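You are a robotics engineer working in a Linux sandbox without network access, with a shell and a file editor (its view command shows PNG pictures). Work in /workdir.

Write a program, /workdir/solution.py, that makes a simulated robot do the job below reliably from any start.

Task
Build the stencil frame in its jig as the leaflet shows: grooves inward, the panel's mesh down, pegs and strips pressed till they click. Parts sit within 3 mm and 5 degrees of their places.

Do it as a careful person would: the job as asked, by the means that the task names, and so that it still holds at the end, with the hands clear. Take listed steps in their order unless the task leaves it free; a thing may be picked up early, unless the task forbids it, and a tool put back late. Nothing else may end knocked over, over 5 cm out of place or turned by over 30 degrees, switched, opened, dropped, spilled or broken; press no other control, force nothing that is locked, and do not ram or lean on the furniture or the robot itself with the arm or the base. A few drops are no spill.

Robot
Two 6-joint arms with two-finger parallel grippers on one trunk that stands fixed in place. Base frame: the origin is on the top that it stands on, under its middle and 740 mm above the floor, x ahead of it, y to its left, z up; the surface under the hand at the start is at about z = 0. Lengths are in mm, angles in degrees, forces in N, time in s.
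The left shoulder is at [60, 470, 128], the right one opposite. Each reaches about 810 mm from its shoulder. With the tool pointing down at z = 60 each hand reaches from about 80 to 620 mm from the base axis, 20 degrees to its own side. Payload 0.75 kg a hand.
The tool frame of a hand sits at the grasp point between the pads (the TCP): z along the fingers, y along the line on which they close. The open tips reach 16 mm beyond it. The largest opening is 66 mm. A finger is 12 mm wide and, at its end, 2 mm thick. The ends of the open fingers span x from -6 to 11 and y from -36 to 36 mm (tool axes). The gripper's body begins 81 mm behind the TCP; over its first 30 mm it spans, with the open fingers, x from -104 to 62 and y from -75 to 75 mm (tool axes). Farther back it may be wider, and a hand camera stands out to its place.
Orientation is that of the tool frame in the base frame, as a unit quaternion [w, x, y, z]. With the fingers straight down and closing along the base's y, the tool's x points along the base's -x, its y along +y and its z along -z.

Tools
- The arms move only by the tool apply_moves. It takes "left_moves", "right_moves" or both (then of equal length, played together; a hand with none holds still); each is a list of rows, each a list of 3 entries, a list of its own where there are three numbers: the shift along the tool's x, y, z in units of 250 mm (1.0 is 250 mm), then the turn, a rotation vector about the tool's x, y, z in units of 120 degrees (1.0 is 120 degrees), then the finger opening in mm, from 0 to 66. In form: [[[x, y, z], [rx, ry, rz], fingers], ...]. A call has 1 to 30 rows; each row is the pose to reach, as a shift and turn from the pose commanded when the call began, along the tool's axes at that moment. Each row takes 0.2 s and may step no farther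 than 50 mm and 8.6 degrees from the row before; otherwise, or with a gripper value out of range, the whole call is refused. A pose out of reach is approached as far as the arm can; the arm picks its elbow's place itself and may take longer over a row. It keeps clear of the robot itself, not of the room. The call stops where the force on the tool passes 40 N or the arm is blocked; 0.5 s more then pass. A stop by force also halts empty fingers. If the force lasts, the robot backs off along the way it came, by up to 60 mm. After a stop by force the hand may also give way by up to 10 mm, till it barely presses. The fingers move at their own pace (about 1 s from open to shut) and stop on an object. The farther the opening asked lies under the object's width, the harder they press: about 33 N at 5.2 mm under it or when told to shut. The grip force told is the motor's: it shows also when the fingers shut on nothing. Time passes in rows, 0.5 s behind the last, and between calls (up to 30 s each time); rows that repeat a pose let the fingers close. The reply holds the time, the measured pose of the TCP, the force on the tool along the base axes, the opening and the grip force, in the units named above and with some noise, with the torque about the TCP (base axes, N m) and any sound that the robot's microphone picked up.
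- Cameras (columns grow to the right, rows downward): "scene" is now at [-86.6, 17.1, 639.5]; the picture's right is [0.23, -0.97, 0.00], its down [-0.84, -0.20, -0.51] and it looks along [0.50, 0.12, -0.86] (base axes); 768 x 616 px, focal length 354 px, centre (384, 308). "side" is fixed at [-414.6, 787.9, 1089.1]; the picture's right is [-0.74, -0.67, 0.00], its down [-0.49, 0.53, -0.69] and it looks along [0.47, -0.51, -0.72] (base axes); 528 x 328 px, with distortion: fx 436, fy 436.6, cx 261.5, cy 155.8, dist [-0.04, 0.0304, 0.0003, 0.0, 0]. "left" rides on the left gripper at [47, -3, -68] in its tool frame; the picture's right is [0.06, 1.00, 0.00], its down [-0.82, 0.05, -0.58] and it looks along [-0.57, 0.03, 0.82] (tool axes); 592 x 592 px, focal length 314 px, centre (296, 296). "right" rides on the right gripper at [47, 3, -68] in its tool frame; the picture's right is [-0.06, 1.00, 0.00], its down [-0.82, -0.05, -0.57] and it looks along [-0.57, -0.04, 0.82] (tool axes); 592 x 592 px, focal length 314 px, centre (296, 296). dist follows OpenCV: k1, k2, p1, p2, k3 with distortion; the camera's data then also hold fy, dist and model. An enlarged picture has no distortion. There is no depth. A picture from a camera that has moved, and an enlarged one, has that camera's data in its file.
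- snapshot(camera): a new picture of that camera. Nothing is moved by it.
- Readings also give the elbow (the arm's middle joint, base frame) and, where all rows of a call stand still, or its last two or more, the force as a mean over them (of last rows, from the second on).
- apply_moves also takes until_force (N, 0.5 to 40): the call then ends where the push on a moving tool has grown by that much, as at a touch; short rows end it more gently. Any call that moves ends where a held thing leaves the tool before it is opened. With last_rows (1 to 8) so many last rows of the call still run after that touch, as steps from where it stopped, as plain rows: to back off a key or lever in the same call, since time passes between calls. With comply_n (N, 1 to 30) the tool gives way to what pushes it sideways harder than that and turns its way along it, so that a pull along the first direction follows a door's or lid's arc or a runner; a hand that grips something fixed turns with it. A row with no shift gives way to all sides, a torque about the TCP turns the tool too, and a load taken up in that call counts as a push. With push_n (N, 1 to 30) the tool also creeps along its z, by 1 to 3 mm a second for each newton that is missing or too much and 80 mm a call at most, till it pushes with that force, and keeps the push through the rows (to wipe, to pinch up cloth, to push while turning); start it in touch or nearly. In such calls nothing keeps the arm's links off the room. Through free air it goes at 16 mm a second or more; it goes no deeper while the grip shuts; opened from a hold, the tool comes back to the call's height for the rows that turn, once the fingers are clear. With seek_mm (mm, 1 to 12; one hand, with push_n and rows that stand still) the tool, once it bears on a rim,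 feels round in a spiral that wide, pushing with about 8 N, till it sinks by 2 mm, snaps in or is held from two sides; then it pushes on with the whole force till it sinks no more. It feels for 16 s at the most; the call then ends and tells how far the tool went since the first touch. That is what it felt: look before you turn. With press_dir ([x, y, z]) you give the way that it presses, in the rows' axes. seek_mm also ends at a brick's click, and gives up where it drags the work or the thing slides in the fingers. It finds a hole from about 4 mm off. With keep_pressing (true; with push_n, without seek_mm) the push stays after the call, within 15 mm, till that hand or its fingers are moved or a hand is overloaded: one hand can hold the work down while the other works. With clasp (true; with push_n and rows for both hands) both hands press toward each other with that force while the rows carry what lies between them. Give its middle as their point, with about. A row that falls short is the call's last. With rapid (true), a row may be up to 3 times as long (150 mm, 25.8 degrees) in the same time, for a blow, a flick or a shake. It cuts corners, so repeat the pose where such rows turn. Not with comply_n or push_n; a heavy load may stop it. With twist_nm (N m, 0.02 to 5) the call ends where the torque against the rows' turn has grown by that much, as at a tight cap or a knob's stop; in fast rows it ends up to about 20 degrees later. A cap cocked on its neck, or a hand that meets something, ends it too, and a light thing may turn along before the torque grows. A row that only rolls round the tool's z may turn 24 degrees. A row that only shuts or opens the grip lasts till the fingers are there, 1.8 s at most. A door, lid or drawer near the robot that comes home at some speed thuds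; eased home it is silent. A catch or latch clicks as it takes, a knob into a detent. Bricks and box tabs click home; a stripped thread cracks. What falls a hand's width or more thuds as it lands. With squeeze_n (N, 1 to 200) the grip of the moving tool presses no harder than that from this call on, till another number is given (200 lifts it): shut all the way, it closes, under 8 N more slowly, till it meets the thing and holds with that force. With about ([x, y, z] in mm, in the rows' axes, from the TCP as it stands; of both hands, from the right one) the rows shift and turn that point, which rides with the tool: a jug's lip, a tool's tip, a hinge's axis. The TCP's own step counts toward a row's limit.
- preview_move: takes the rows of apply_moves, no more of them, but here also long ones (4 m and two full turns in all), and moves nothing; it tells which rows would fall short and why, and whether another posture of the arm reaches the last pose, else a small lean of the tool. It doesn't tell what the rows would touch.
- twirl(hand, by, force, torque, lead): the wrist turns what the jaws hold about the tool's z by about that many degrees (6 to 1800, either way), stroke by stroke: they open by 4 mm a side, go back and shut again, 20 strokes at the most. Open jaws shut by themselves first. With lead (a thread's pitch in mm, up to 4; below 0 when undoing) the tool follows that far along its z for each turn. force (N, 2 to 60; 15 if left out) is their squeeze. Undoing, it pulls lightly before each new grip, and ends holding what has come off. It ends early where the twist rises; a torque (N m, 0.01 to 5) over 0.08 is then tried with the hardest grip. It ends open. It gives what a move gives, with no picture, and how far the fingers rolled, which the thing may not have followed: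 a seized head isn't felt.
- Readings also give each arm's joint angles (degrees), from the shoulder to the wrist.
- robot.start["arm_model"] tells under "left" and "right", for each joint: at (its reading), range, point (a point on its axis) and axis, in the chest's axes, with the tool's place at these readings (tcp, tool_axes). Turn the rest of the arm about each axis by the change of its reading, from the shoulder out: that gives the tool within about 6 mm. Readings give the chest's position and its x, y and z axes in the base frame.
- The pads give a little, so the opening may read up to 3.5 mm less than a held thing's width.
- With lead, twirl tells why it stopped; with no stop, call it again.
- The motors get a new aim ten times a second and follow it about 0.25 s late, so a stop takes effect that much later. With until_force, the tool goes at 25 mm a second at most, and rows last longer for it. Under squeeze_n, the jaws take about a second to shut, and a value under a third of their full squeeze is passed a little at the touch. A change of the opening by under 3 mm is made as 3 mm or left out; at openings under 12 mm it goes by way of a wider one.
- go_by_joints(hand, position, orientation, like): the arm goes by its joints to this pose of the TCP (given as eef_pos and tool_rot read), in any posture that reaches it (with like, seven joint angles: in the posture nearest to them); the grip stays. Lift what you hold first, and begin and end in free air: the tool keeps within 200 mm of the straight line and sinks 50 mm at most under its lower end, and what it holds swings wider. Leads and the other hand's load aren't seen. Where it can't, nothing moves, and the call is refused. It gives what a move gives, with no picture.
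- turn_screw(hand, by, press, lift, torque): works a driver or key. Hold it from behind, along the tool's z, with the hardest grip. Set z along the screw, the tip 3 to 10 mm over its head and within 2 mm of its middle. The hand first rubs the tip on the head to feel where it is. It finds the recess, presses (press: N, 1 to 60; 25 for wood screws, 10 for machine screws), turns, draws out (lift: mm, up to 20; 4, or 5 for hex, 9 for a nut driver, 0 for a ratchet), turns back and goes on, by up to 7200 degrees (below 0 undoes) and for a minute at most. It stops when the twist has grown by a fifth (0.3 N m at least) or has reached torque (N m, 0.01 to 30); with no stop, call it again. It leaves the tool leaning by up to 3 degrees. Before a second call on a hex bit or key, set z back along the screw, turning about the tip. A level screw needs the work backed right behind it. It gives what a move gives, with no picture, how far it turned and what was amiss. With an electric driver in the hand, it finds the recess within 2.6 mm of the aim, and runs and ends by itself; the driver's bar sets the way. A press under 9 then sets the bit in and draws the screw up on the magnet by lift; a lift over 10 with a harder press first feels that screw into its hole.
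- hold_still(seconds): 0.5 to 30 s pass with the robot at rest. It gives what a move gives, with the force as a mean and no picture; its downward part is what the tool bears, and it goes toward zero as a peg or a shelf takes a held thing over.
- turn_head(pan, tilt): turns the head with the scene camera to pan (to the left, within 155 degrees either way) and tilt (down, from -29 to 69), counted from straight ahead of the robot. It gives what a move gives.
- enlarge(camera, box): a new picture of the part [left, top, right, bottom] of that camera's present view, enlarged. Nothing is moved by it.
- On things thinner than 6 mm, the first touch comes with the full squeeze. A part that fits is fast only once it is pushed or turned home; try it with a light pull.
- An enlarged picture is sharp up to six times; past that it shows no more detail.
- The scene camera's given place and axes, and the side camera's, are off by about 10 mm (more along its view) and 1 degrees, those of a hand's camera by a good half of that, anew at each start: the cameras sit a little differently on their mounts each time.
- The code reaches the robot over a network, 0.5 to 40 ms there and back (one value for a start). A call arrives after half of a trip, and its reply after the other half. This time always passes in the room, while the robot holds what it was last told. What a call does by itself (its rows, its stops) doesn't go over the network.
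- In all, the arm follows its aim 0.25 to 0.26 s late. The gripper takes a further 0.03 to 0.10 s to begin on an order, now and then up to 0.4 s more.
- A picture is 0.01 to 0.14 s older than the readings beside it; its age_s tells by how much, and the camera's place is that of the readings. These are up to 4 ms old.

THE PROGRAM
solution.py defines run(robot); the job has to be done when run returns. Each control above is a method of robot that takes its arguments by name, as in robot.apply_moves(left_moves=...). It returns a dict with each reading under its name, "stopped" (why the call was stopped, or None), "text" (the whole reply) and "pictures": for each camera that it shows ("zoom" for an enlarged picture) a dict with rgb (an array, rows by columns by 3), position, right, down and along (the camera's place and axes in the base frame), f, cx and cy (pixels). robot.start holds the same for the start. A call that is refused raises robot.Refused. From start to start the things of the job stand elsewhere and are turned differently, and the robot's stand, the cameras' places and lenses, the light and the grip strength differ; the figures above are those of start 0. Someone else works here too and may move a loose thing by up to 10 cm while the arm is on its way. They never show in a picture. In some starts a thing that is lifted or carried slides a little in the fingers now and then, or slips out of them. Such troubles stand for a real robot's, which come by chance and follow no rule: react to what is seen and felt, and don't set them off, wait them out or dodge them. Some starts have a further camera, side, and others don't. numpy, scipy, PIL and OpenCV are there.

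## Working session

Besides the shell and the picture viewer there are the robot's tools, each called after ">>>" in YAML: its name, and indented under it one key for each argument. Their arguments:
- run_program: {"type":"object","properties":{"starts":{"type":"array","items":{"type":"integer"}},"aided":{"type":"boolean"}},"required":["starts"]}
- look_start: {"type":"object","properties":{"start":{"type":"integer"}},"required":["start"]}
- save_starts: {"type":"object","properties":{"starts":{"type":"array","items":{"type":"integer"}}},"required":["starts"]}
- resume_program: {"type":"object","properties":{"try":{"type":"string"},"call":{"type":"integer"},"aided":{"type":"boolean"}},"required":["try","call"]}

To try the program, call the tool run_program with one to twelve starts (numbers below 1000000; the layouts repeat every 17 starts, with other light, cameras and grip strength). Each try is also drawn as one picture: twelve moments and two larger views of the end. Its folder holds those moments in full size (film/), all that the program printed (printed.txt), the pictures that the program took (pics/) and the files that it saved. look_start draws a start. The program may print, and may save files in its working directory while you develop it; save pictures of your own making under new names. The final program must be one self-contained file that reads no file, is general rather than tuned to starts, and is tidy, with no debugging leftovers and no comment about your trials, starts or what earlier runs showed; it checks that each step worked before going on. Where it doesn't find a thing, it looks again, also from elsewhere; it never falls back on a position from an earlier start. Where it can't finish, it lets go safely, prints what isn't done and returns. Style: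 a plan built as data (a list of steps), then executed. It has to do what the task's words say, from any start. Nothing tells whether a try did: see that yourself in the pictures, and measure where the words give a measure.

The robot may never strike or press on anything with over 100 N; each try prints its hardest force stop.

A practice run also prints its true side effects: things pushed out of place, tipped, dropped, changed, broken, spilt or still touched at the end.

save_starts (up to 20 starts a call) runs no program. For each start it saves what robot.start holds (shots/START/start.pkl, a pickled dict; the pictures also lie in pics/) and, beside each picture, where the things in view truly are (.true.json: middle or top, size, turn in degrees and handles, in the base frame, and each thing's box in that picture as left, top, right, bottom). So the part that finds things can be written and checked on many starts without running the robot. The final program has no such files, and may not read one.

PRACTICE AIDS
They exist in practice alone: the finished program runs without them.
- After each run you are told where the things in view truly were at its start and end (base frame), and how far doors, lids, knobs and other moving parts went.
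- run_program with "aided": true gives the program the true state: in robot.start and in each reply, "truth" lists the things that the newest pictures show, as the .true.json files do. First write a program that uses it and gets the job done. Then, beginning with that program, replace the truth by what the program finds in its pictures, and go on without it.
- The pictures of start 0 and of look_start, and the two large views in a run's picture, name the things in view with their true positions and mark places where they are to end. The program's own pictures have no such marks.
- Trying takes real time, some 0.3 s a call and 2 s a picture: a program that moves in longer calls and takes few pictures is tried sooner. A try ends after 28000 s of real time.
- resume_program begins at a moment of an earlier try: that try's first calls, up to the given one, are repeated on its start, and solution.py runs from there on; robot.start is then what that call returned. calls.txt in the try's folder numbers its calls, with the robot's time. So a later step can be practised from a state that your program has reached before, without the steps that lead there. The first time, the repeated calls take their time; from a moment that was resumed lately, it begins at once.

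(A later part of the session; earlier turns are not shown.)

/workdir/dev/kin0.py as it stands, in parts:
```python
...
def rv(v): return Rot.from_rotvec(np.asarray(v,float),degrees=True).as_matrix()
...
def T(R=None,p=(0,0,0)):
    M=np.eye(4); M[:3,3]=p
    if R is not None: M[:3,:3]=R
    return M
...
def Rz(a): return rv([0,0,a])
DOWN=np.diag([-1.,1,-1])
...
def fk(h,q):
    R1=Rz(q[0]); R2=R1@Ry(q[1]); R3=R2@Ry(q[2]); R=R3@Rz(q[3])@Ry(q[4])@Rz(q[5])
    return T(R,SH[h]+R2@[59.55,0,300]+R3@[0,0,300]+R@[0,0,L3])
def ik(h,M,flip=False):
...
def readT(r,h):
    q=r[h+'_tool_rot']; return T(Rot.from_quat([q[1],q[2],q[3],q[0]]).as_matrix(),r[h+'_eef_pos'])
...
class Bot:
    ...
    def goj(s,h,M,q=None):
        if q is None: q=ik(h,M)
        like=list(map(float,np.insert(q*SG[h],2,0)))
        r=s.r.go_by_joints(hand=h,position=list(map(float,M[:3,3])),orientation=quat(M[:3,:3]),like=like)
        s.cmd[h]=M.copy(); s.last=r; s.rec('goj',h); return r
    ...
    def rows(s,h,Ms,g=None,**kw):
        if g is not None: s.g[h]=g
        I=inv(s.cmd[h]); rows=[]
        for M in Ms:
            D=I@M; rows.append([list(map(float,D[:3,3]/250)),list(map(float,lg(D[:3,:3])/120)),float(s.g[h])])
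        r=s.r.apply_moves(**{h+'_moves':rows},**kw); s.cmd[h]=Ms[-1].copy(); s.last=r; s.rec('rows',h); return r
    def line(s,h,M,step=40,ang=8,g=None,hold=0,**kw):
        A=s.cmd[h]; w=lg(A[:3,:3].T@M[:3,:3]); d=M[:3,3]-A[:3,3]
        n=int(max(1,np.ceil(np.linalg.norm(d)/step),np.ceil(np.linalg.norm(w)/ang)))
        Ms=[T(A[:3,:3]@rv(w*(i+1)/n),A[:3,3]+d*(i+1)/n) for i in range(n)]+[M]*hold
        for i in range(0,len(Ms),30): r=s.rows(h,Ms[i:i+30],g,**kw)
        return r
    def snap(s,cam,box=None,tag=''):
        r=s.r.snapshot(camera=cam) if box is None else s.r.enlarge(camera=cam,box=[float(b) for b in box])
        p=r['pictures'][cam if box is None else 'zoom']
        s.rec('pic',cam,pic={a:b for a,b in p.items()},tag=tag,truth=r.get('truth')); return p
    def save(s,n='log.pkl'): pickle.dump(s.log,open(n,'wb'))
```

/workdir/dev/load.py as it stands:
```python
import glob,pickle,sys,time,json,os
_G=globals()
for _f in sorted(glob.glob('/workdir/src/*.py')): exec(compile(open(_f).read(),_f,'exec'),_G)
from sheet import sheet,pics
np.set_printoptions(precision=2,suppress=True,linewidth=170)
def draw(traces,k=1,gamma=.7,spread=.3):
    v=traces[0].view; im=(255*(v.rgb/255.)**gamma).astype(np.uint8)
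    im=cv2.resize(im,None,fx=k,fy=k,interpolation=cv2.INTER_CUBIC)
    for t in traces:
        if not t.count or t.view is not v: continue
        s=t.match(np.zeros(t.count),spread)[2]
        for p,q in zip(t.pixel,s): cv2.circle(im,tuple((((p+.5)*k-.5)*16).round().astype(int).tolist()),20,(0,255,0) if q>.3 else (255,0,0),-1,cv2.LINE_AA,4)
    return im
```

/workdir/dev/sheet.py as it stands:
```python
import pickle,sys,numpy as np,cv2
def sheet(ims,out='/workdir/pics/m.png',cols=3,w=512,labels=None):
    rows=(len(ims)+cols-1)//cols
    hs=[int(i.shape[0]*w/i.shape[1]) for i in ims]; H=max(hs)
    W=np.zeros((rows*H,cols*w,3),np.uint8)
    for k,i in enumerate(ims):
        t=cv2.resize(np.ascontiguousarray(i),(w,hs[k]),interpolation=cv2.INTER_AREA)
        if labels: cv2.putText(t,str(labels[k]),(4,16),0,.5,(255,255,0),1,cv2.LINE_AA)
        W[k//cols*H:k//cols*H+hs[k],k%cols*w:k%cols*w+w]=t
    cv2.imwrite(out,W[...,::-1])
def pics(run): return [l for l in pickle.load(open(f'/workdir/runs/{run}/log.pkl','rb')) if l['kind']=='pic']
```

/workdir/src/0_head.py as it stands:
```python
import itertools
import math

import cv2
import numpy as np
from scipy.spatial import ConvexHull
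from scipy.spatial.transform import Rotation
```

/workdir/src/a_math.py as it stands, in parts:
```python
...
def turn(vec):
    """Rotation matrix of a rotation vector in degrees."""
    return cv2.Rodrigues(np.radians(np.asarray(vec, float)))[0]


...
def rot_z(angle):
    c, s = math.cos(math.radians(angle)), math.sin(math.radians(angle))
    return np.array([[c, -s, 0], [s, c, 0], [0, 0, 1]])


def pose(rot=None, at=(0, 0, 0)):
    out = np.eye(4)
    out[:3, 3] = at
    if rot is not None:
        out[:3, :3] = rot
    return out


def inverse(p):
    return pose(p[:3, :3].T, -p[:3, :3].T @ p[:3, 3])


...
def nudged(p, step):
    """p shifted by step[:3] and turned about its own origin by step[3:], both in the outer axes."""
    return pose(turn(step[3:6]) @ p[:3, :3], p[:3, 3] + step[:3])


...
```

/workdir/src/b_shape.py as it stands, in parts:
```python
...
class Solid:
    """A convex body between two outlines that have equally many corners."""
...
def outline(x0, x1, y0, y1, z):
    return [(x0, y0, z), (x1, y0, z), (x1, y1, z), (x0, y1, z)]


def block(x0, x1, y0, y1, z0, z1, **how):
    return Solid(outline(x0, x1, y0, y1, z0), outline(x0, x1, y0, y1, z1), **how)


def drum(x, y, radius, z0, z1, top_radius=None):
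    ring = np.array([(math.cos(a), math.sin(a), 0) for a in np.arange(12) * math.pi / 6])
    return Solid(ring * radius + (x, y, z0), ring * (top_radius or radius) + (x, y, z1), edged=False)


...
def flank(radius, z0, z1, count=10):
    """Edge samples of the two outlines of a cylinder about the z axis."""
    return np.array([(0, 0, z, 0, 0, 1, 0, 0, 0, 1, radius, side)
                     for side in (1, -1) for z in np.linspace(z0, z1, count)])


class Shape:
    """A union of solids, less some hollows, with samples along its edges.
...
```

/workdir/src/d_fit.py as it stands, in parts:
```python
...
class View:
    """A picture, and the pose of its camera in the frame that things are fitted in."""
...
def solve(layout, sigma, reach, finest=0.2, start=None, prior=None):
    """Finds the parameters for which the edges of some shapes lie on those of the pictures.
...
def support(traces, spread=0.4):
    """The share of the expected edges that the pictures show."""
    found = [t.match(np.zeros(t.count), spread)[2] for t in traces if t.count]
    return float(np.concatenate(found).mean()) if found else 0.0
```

View /workdir/pics/m.png

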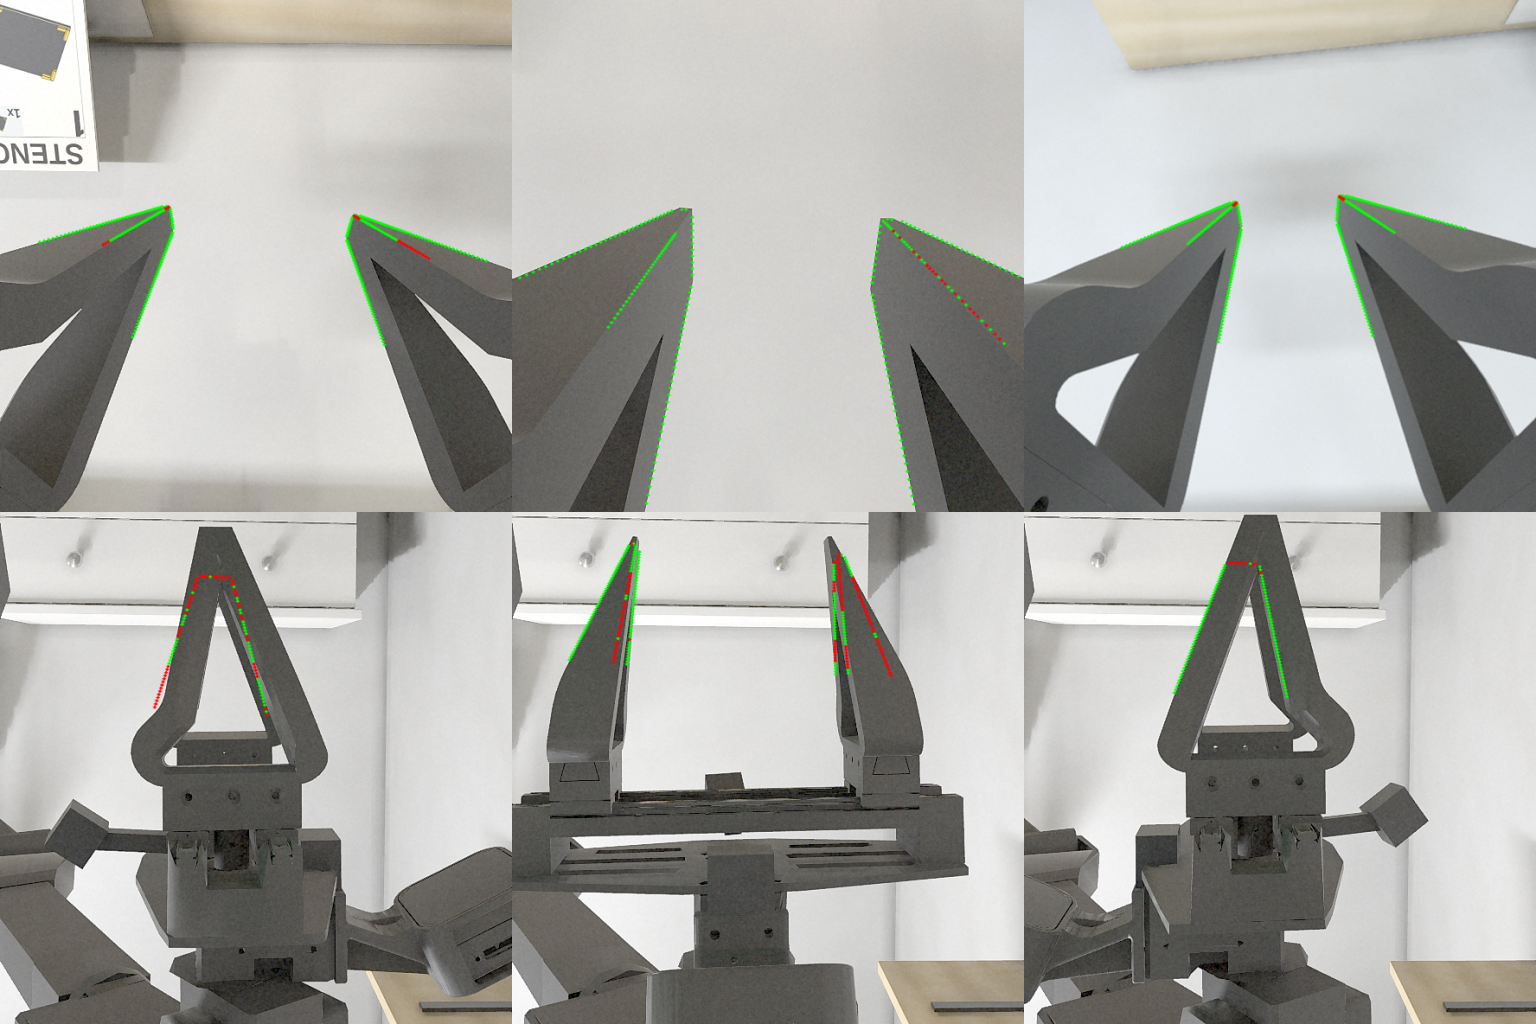

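```bash
cd /workdir; cat > src/c_parts.py <<'E'
# ---------------------------------------------------------------- the kit and the gripper

SLOT_Y = 5.05       # a bar's slots lie this far from its middle, on the side of its groove
FLOOR = 23.0        # height of the jig's floor
BOARD_TOP = 9.0


def slot(x):
    return block(x - 30.5, x + 30.5, SLOT_Y - 3.1, SLOT_Y + 3.1, 0, 10)


def make_long_bar():
    return Shape([block(-130, 130, -17, 17, -10, 0), block(-95, 95, -17, 17, 0, 5), block(-95, 95, -17, 12, 5, 10)],
                 [slot(-45), slot(45)], [rim(x, 0, 0, 4.5, 1, -1, count=24) for x in (-113, 113)], 'wood')


def make_short_bar():
    return Shape([block(-65.3, 65.3, -17, 17, -10, 0), block(-100, 100, -17, 17, 0, 5), block(-100, 100, -17, 12, 5, 10),
                  block(71, 100, 12, 17, 5, 10), block(-100, -71, 12, 17, 5, 10)],
                 [slot(0)], [rim(x, 0, 10, 4.5, 1, -1, count=24) for x in (-83, 83)], 'wood')


def make_panel():
    def ring(x, y, z0, z1):
        return [block(-x, x, 59.4, y, z0, z1), block(-x, x, -y, -59.4, z0, z1),
                block(89.5, x, -59.4, 59.4, z0, z1), block(-x, -89.5, -59.4, 59.4, z0, z1)]
    shape = Shape(ring(99.5, 69.5, 6, 10) + ring(94.5, 64.3, -10, 6) + [block(-89.5, 89.5, -59.4, 59.4, -10, -9)], step=3)
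    shape.edges = shape.edges[shape.edges[:, 2] > 9]       # the walls mirror their surroundings
    return shape


def make_peg():
    return Shape([drum(0, 0, 9, 3, 15), drum(0, 0, 3.9, -13, 3), drum(0, 0, 2.7, -15, -13, 3.9)], [],
                 [rim(0, 0, 15, 9, 1, bevel=2.0), rim(0, 0, 3, 9, -1), rim(0, 0, -15, 2.7, -1, count=16),
                  flank(9, 3.5, 12.5), flank(3.9, -12.5, 2.5)], 'black')


def make_strip():
    tip = Solid(outline(-28.8, 28.8, -1.85, 1.85, -8.5), outline(-30, 30, -2.6, 2.6, -6.8))
    return Shape([block(-34, 34, -11.5, 11.5, 0.5, 8.5, bevel=1.0), block(-30, 30, -2.6, 2.6, -6.8, 0.5), tip],
                 colour='blue', step=1.5)


def make_corners():
    def profile(inner, outer):
        return [(inner, FLOOR), (outer, FLOOR), (outer, 32), (inner + 3, 32), (inner, 27.8)]
    solids = []
    for mirror in itertools.product((1, -1), (1, -1), (1,)):
        solids.append(Solid(*[np.array([(x, y, z) for x, z in profile(131, 144.2)]) * mirror for y in (69.9, 114.1)]))
        solids.append(Solid(*[np.array([(x, y, z) for y, z in profile(101, 114.1)]) * mirror for x in (100, 130.2)]))
    return Shape(solids, colour='yellow', step=3)


def make_racks():
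    return Shape([block(x - 36, x + 36, y - 9, y + 9, BOARD_TOP, 19.5) for x, y in RACK_SLOTS]
                 + [block(198.5, 398.5, -149, -121, BOARD_TOP, 22.6)],
                 [block(x - 31.2, x + 31.2, y - 3.2, y + 3.2, 10, 19.5) for x, y in RACK_SLOTS], [], 'wood', step=4)


def make_fingers(opening):
    """Both fingers in the tool's axes; only the straight ends have edges that are fitted."""
    sections = [(16, -4.95, 4.95, 0, 2.1), (-24, -18, 13.9, 3.6, 17.4), (-38, -23, 26, 4.5, 23), (-81, -27, 27, 5, 26)]
    solids = []
    for side in (1, -1):
        cuts = [np.array(outline(x0, x1, y0 + opening / 2, y1 + opening / 2, z)) * (1, side, 1)
                for z, x0, x1, y0, y1 in sections]
        solids += [Solid(cuts[i + 1], cuts[i], edged=i == 0) for i in range(3)]
        solids[-3].edges = solids[-3].edges[4:]
    return Shape(solids, colour='black', step=1.0)


@functools.lru_cache(maxsize=None)
def fingers_at(tenths):
    return make_fingers(tenths / 10)


RACK_SLOTS = list(itertools.product((235, 355), (-75, -28, 19)))
SHAPES = {'long bar': make_long_bar(), 'short bar': make_short_bar(), 'panel': make_panel(),
          'peg': make_peg(), 'strip': make_strip()}
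CORNERS, RACKS = make_corners(), make_racks()
PLATES = Shape([block(-146, 146, -116, 116, BOARD_TOP, FLOOR, bevel=0.8), block(-440, 440, -165, 165, 0, BOARD_TOP, bevel=0.8)],
               step=8)
FIXTURE = (CORNERS, RACKS, PLATES)
PALM = Shape([block(-24, 24, -76, 76, -112, -72), block(24, 62, -11, 11, -90, -60), block(-104, -24, -33, 33, -130, -81),
              block(-36, 36, -36, 36, -230, -112)], step=50)
E
sed -i 's/^import itertools/import functools\nimport itertools/' src/0_head.py
cat > solution.py <<'E'
import sys; sys.path.insert(0,'/workdir/dev')
from kin0 import *
def run(robot):
    b=Bot(robot); rng=np.random.default_rng(1)
    y0=[t for t in robot.start['truth'] if t['name'].startswith('frame')][0]['centre'][1]
    park={'left':T(Rz(90)@DOWN,[100,750,250]),'right':T(Rz(-90)@DOWN,[100,-750,250])}
    for h in park:
        U=b.cmd[h].copy(); U[2,3]=max(U[2,3],250); b.line(h,U)
    for h in park: b.goj(h,park[h])
    b.snap('scene',tag='scene')
    for h,s in (('left',1),('right',-1)):
        n=0
        while n<26:
            tgt=np.array([370+rng.uniform(-110,60),y0+rng.uniform(-60,110) if s>0 else y0+rng.uniform(-330,0),20])
            az=rng.uniform(-180,180); R=Rz(az)@rv(rng.normal(0,1,3)*[12,14,0]+[0,-12,0])@DOWN
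            d=rng.uniform(170,300); tcp=tgt-R@(np.array([47,0,-68.])+d*np.array([-.57,0,.82]))
            M=T(R,tcp); q=ik(h,M)
            if q is None or tcp[2]<85 or abs(q[5])>165 or not 25<q[4]<120 or q[2]<15 or tcp[0]>470 or np.hypot(*tcp[:2])<190 or (M@[-104,0,-100,1])[0]>540 or s*q[0]>0: continue
            U=b.cmd[h].copy(); U[2,3]=max(U[2,3],140); 
            try:
                b.line(h,U); U=M.copy(); U[2,3]=max(U[2,3],140); b.goj(h,U); b.line(h,M)
            except robot.Refused as e: print(e); continue
            b.snap(h,tag='pose'); n+=1
            if n%9==0:
                for k in range(5):
                    b.rows(h,[fk(h,q+rng.choice([-1,1],6)*[1,1.8,1.5,2,2,2])]*2); b.snap(h,tag='wiggle')
        U=b.cmd[h].copy(); U[2,3]=200; b.line(h,U); b.goj(h,park[h])
    b.save()
E
```

```text
(no output)
```

>>> run_program:
  starts: [2,3,4,9]
  aided: true

```text
start 2: the program ran to its end; ended at 235 s after 257 calls; force stops 0; side effects: none; picture: runs/008_start2/film.png
truly, at the start (base frame, mm): long frame bar middle [235.0, 380.0, 19.0], turned -90.0 degrees; short frame bar middle [448.0, -215.0, 19.0], turned -90.0 degrees; long frame bar middle [299.0, 380.0, 19.0], turned -90.0 degrees; short frame bar middle [598.0, -252.0, 10.0], turned -123.0 degrees; stencil panel middle [440.0, 380.0, 19.0], turned -90.0 degrees; corner peg middle [210.0, -134.0, 18.0], turned -85.0 degrees; corner peg middle [205.0, -340.0, 18.0], turned 59.0 degrees; corner peg middle [393.0, -101.0, 18.0], turned -49.0 degrees; corner peg middle [262.0, -234.0, 18.0], turned -77.0 degrees; locking strip middle [159.0, -167.0, 9.0], turned -62.0 degrees; locking strip middle [293.0, -391.0, 9.0], turned 7.0 degrees; locking strip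 middle [342.0, -155.0, 21.0], turned -90.0 degrees; locking strip middle [366.0, -228.0, 17.0], turned 7.0 degrees; locking strip middle [170.0, -252.0, 9.0], turned 130.0 degrees; locking strip middle [432.0, -396.0, 9.0], turned 12.0 degrees; frame jig middle [370.0, 80.0, 21.0], turned -90.0 degrees
truly, at the end (base frame, mm): long frame bar middle [235.0, 380.0, 19.0], turned -90.0 degrees; short frame bar middle [448.0, -215.0, 19.0], turned -90.0 degrees; long frame bar middle [299.0, 380.0, 19.0], turned -90.0 degrees; short frame bar middle [598.0, -252.0, 10.0], turned -123.0 degrees; stencil panel middle [440.0, 380.0, 19.0], turned -90.0 degrees; corner peg middle [210.0, -134.0, 18.0], turned -85.0 degrees; corner peg middle [205.0, -340.0, 18.0], turned 59.0 degrees; corner peg middle [393.0, -101.0, 18.0], turned -49.0 degrees; corner peg middle [262.0, -234.0, 18.0], turned -77.0 degrees; locking strip middle [159.0, -167.0, 9.0], turned -62.0 degrees; locking strip middle [293.0, -391.0, 9.0], turned 7.0 degrees; locking strip middle [342.0, -155.0, 21.0], turned -90.0 degrees; locking strip middle [366.0, -228.0, 17.0], turned 7.0 degrees; locking strip middle [170.0, -252.0, 9.0], turned 130.0 degrees; locking strip middle [432.0, -396.0, 9.0], turned 12.0 degrees

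start 3: the program crashed; ended at 46 s after 46 calls; force stops 0; side effects: none; picture: runs/008_start3/film.png
truly, at the start (base frame, mm): long frame bar middle [136.0, 291.0, 16.0], turned -160.0 degrees; short frame bar middle [448.0, -265.0, 19.0], turned -90.0 degrees; long frame bar middle [299.0, 330.0, 19.0], turned -90.0 degrees; short frame bar middle [510.0, -265.0, 19.0], turned -90.0 degrees; stencil panel middle [476.0, 333.0, 19.0], turned -3.0 degrees; corner peg middle [201.0, -110.0, 12.0], turned -167.0 degrees; corner peg middle [469.0, -398.0, 18.0], turned 150.0 degrees; corner peg middle [271.0, -450.0, 9.0], turned -92.0 degrees; corner peg middle [236.0, -427.0, 15.0], turned -13.0 degrees; locking strip middle [295.0, -205.0, 21.0], turned -90.0 degrees; locking strip middle [340.0, -442.0, 8.0], turned 133.0 degrees; locking strip middle [158.0, -235.0, 9.0], turned 25.0 degrees; locking strip middle [342.0, -325.0, 21.0], turned -90.0 degrees; locking strip middle [576.0, -248.0, 9.0], turned 91.0 degrees; locking strip middle [158.0, -358.0, 9.0], turned 9.0 degrees; frame jig middle [370.0, 30.0, 21.0], turned -90.0 degrees
truly, at the end (base frame, mm): long frame bar middle [136.0, 291.0, 16.0], turned -160.0 degrees; short frame bar middle [448.0, -265.0, 19.0], turned -90.0 degrees; long frame bar middle [299.0, 330.0, 19.0], turned -90.0 degrees; short frame bar middle [510.0, -265.0, 19.0], turned -90.0 degrees; stencil panel middle [476.0, 333.0, 19.0], turned -3.0 degrees; corner peg middle [201.0, -110.0, 12.0], turned -167.0 degrees; corner peg middle [469.0, -398.0, 18.0], turned 150.0 degrees; corner peg middle [271.0, -450.0, 9.0], turned -92.0 degrees; corner peg middle [236.0, -427.0, 15.0], turned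 -13.0 degrees; locking strip middle [295.0, -205.0, 21.0], turned -90.0 degrees; locking strip middle [340.0, -442.0, 8.0], turned 133.0 degrees; locking strip middle [158.0, -235.0, 9.0], turned 25.0 degrees; locking strip middle [342.0, -325.0, 21.0], turned -90.0 degrees; locking strip middle [576.0, -248.0, 9.0], turned 91.0 degrees; locking strip middle [158.0, -358.0, 9.0], turned 9.0 degrees; frame jig middle [370.0, 30.0, 21.0], turned -90.0 degrees
Traceback (most recent call last):
  File "solution.py", line 26, in run
    b.rows(h,[fk(h,q+rng.choice([-1,1],6)*[1,1.8,1.5,2,2,2])]*2); b.snap(h,tag='wiggle')
    ~~~~~~^^^^^^^^^^^^^^^^^^^^^^^^^^^^^^^^^^^^^^^^^^^^^^^^^^^^^^
  File "/workdir/dev/kin0.py", line 50, in rows
    r=s.r.apply_moves(**{h+'_moves':rows},**kw); s.cmd[h]=Ms[-1].copy(); s.last=r; s.rec('rows',h); return r
Refused: row 1 steps farther than a row can; nothing moved

start 4: the program crashed; ended at 47 s after 46 calls; force stops 0; side effects: none; picture: runs/008_start4/film.png
truly, at the start (base frame, mm): long frame bar middle [230.0, 356.0, 19.0], turned -91.0 degrees; short frame bar middle [448.0, -265.0, 19.0], turned -90.0 degrees; long frame bar middle [299.0, 330.0, 19.0], turned -90.0 degrees; short frame bar middle [585.0, -229.0, 15.0], turned 12.0 degrees; stencil panel middle [495.0, 328.0, 19.0], turned 178.0 degrees; corner peg middle [159.0, -152.0, 9.0], turned -86.0 degrees; corner peg middle [235.0, -428.0, 9.0], turned -11.0 degrees; corner peg middle [195.0, -228.0, 15.0], turned 71.0 degrees; corner peg middle [164.0, -325.0, 15.0], turned -129.0 degrees; locking strip middle [295.0, -205.0, 21.0], turned -90.0 degrees; locking strip middle [313.0, -385.0, 17.0], turned -95.0 degrees; locking strip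 middle [523.0, -355.0, 18.0], turned -28.0 degrees; locking strip middle [182.0, -398.0, 9.0], turned 124.0 degrees; locking strip middle [389.0, -205.0, 21.0], turned -90.0 degrees; locking strip middle [313.0, -297.0, 21.0], turned -56.0 degrees; frame jig middle [370.0, 30.0, 21.0], turned -90.0 degrees
truly, at the end (base frame, mm): long frame bar middle [230.0, 356.0, 19.0], turned -91.0 degrees; short frame bar middle [448.0, -265.0, 19.0], turned -90.0 degrees; long frame bar middle [299.0, 330.0, 19.0], turned -90.0 degrees; short frame bar middle [585.0, -229.0, 15.0], turned 12.0 degrees; stencil panel middle [495.0, 328.0, 19.0], turned 178.0 degrees; corner peg middle [159.0, -152.0, 9.0], turned -86.0 degrees; corner peg middle [235.0, -428.0, 9.0], turned -11.0 degrees; corner peg middle [195.0, -228.0, 15.0], turned 71.0 degrees; corner peg middle [164.0, -325.0, 15.0], turned -129.0 degrees; locking strip middle [295.0, -205.0, 21.0], turned -90.0 degrees; locking strip middle [313.0, -385.0, 17.0], turned -95.0 degrees; locking strip middle [523.0, -355.0, 18.0], turned -28.0 degrees; locking strip middle [182.0, -398.0, 9.0], turned 124.0 degrees; locking strip middle [389.0, -205.0, 21.0], turned -90.0 degrees; locking strip middle [313.0, -297.0, 21.0], turned -56.0 degrees; frame jig middle [370.0, 30.0, 21.0], turned -90.0 degrees
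Traceback (most recent call last):
  File "solution.py", line 26, in run
    b.rows(h,[fk(h,q+rng.choice([-1,1],6)*[1,1.8,1.5,2,2,2])]*2); b.snap(h,tag='wiggle')
    ~~~~~~^^^^^^^^^^^^^^^^^^^^^^^^^^^^^^^^^^^^^^^^^^^^^^^^^^^^^^
  File "/workdir/dev/kin0.py", line 50, in rows
    r=s.r.apply_moves(**{h+'_moves':rows},**kw); s.cmd[h]=Ms[-1].copy(); s.last=r; s.rec('rows',h); return r
Refused: row 1 steps farther than a row can; nothing moved

start 9: the program ran to its end; ended at 225 s after 257 calls; force stops 0; side effects: none; picture: runs/008_start9/film.png
truly, at the start (base frame, mm): long frame bar middle [235.0, 380.0, 19.0], turned -90.0 degrees; short frame bar middle [448.0, -215.0, 19.0], turned -90.0 degrees; long frame bar middle [299.0, 380.0, 19.0], turned -90.0 degrees; short frame bar middle [554.0, -246.0, 15.0], turned 98.0 degrees; stencil panel middle [445.0, 440.0, 19.0], turned 97.0 degrees; corner peg middle [226.0, -79.0, 18.0], turned -80.0 degrees; corner peg middle [396.0, -94.0, 18.0], turned -117.0 degrees; corner peg middle [328.0, -352.0, 18.0], turned 44.0 degrees; corner peg middle [229.0, -328.0, 18.0], turned -82.0 degrees; locking strip middle [157.0, -145.0, 9.0], turned 72.0 degrees; locking strip middle [142.0, -242.0, 9.0], turned -138.0 degrees; locking strip middle [148.0, -350.0, 9.0], turned 153.0 degrees; locking strip middle [307.0, -201.0, 17.0], turned 7.0 degrees; locking strip middle [399.0, -209.0, 20.0], turned -98.0 degrees; locking strip middle [252.0, -389.0, 8.0], turned -146.0 degrees; frame jig middle [370.0, 80.0, 21.0], turned -90.0 degrees
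truly, at the end (base frame, mm): long frame bar middle [235.0, 380.0, 19.0], turned -90.0 degrees; short frame bar middle [448.0, -215.0, 19.0], turned -90.0 degrees; long frame bar middle [299.0, 380.0, 19.0], turned -90.0 degrees; short frame bar middle [554.0, -246.0, 15.0], turned 98.0 degrees; stencil panel middle [445.0, 440.0, 19.0], turned 97.0 degrees; corner peg middle [226.0, -79.0, 18.0], turned -80.0 degrees; corner peg middle [396.0, -94.0, 18.0], turned -117.0 degrees; corner peg middle [328.0, -352.0, 18.0], turned 44.0 degrees; corner peg middle [229.0, -328.0, 18.0], turned -82.0 degrees; locking strip middle [157.0, -145.0, 9.0], turned 72.0 degrees; locking strip middle [142.0, -242.0, 9.0], turned -138.0 degrees; locking strip middle [148.0, -350.0, 9.0], turned 153.0 degrees; locking strip middle [307.0, -201.0, 17.0], turned 7.0 degrees; locking strip middle [399.0, -209.0, 20.0], turned -98.0 degrees; locking strip middle [252.0, -389.0, 8.0], turned -146.0 degrees
```

```bash
cd /workdir; cat > dev/armdata.py <<'E'
from load import *
import kin0
def calib(entries,h):
    vs=[View(p['pic']) for p in entries]; sh=[make_fingers(p['r'][h+'_grip_width']) for p in entries]
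    s0=inverse(vs[0].told)@kin0.readT(entries[0]['r'],h)
    f=lambda x:[(v,s,nudged(s0,x),[]) for v,s in zip(vs,sh)]
    best=max((solve(f,[5,5,5,.4,.4,.4],3,start=[a,b,0,0,0,0],finest=.12) for a in(-4,0,4) for b in (-4,0,4)),key=lambda r:support(r[2],.15))
    return inverse(f(best[0])[0][2]),inverse(s0),support(best[2],.15)
if __name__=='__main__':
  out={}
  for run in ('008_start2','008_start9'):
    P=pics(run); F=pose(rot_z(-90),[370,80,0]); ims=[]
    for h in ('left','right'):
        E=[p for p in P if p['h']==h]
        C,C0,s=calib(E[:6:2],h); print(run,h,'cam',C[:3,3],gap(C0,C),s)
        fg=make_fingers(66); rows=[]
        for p in E:
            v=View(p['pic']); Tm=v.told@inverse(C0); s0=inverse(Tm@C)@F
            def f(x):
                S=pose(turn(x[3:]),x[:3])@s0
                return [(v,sh,S,[(fg,inverse(C),1.5)]+[(o,S,-.1) for o in FIXTURE[:2] if sh is PLATES]) for sh in FIXTURE]
            best=(0,)
            for a,b in ((0,0),(3,0),(-3,0),(0,3),(0,-3)):
                r=solve(f,[10,10,10,3,3,3],14,start=[0,0,0,a,b,0]); s=support(r[2][:1]+r[2][:2])
                if s>best[0]: best=(s,)+r
                if s>.7: break
            s,x,cov,tr=best; Tt=F@inverse(f(x)[0][2])@inverse(C)
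            rows.append(dict(q=kin0.ik(h,Tm),Tm=Tm,Tt=Tt,s=s,cov=cov,tag=p['tag'],cmd=p['cmd'][h],f=p['r'][h+'_ft_force'],C=C))
            if len(rows)%14==1: ims.append(draw(tr))
        out[run,h]=rows
        G=np.array([gap(r['Tm'],r['Tt']) for r in rows if r['s']>.55]); print(len(G),G.mean(0),G.std(0))
  pickle.dump(out,open('/workdir/dev/armdata.pkl','wb')); sheet(ims,w=420)
E
cd dev; time python3 armdata.py
```

```text
008_start2 left cam [ 47.77  -5.77 -72.78] [ 2.04 -1.73 -4.1  -0.74 -0.22  0.13] 0.7230719281490694
26 [-3.69 -5.13  0.   -2.2   0.18 -2.69] [5.19 2.84 1.92 0.84 1.35 0.75]
008_start2 right cam [ 42.73   0.68 -68.39] [-4.24 -2.7   0.08  0.44 -0.86  0.57] 0.7641930128972454
34 [-1.06 -2.21 -0.25 -0.    1.46 -0.97] [2.15 1.83 1.32 0.46 0.58 0.28]
008_start9 left cam [ 42.13  -5.75 -53.94] [-3.56 -1.53 14.43 -0.1  -0.83 -0.03] 0.6781125795242396
32 [-1.79 -1.25 -0.78 -0.55  0.51  2.31] [3.04 2.72 1.05 0.76 0.93 0.6 ]
008_start9 right cam [ 44.22  -1.83 -68.96] [-2.87 -4.94 -0.4  -0.09 -0.77  0.73] 0.7760637446728644
36 [-2.11  1.6  -0.51 -0.04 -1.2   1.03] [2.65 2.71 0.87 0.72 0.45 0.37]
real	0m39.399s
user	0m39.079s
sys	0m0.373s
```

```bash
cd /workdir && ls -la . src dev runs && wc -l src/* dev/*.py
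```

```text
.:
total 44
drwxr-xr-x  9 agent agent 4096 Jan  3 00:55 .
drwxr-xr-x 22 root  root  4096 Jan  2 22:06 ..
drwxr-xr-x  3 agent agent 4096 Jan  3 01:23 dev
drwxr-xr-x  2 agent agent 4096 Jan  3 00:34 exp
drwxr-xr-x  2 agent agent 4096 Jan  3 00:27 pics
drwxr-xr-x 15 agent agent 4096 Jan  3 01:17 runs
drwxr-xr-x 19 agent agent 4096 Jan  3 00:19 shots
-rw-r--r--  1 agent agent 1547 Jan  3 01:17 solution.py
drwxr-xr-x  2 agent agent 4096 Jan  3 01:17 src
drwxr-xr-x  3 agent agent 4096 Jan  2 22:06 start0

dev:
total 176
drwxr-xr-x 3 agent agent   4096 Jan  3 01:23 .
drwxr-xr-x 9 agent agent   4096 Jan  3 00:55 ..
drwxr-xr-x 2 agent agent   4096 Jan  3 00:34 __pycache__
-rw-r--r-- 1 agent agent 138132 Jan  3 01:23 armdata.pkl
-rw-r--r-- 1 agent agent   1775 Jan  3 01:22 armdata.py
-rw-r--r-- 1 agent agent     38 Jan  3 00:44 geom.py
-rw-r--r-- 1 agent agent   5803 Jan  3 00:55 geomfit.py
-rw-r--r-- 1 agent agent   3392 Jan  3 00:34 kin0.py
-rw-r--r-- 1 agent agent    701 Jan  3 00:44 load.py
-rw-r--r-- 1 agent agent    644 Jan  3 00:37 sheet.py

runs:
total 60
drwxr-xr-x 15 agent agent 4096 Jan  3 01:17 .
drwxr-xr-x  9 agent agent 4096 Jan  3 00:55 ..
drwxr-xr-x  4 agent agent 4096 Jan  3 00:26 002_start6
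drwxr-xr-x  3 agent agent 4096 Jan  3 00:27 003_start2
drwxr-xr-x  4 agent agent 4096 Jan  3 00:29 004_start2
drwxr-xr-x  4 agent agent 4096 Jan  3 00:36 005_start0
drwxr-xr-x  4 agent agent 4096 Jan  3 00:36 005_start1
drwxr-xr-x  4 agent agent 4096 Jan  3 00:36 005_start3
drwxr-xr-x  4 agent agent 4096 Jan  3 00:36 005_start4
drwxr-xr-x  4 agent agent 4096 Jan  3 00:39 006_start2
drwxr-xr-x  4 agent agent 4096 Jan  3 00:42 007_start2
drwxr-xr-x  4 agent agent 4096 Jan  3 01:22 008_start2
drwxr-xr-x  4 agent agent 4096 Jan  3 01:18 008_start3
drwxr-xr-x  4 agent agent 4096 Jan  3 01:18 008_start4
drwxr-xr-x  4 agent agent 4096 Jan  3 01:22 008_start9

src:
total 40
drwxr-xr-x 2 agent agent 4096 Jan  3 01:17 .
drwxr-xr-x 9 agent agent 4096 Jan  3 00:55 ..
-rw-r--r-- 1 agent agent  159 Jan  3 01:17 0_head.py
-rw-r--r-- 1 agent agent 2179 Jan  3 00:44 a_math.py
-rw-r--r-- 1 agent agent 5139 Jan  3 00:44 b_shape.py
-rw-r--r-- 1 agent agent 4076 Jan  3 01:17 c_parts.py
-rw-r--r-- 1 agent agent 9151 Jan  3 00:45 d_fit.py
    8 src/0_head.py
   82 src/a_math.py
  102 src/b_shape.py
   85 src/c_parts.py
  174 src/d_fit.py
   32 dev/armdata.py
    2 dev/geom.py
   94 dev/geomfit.py
   61 dev/kin0.py
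   13 dev/load.py
   11 dev/sheet.py
  664 total
```

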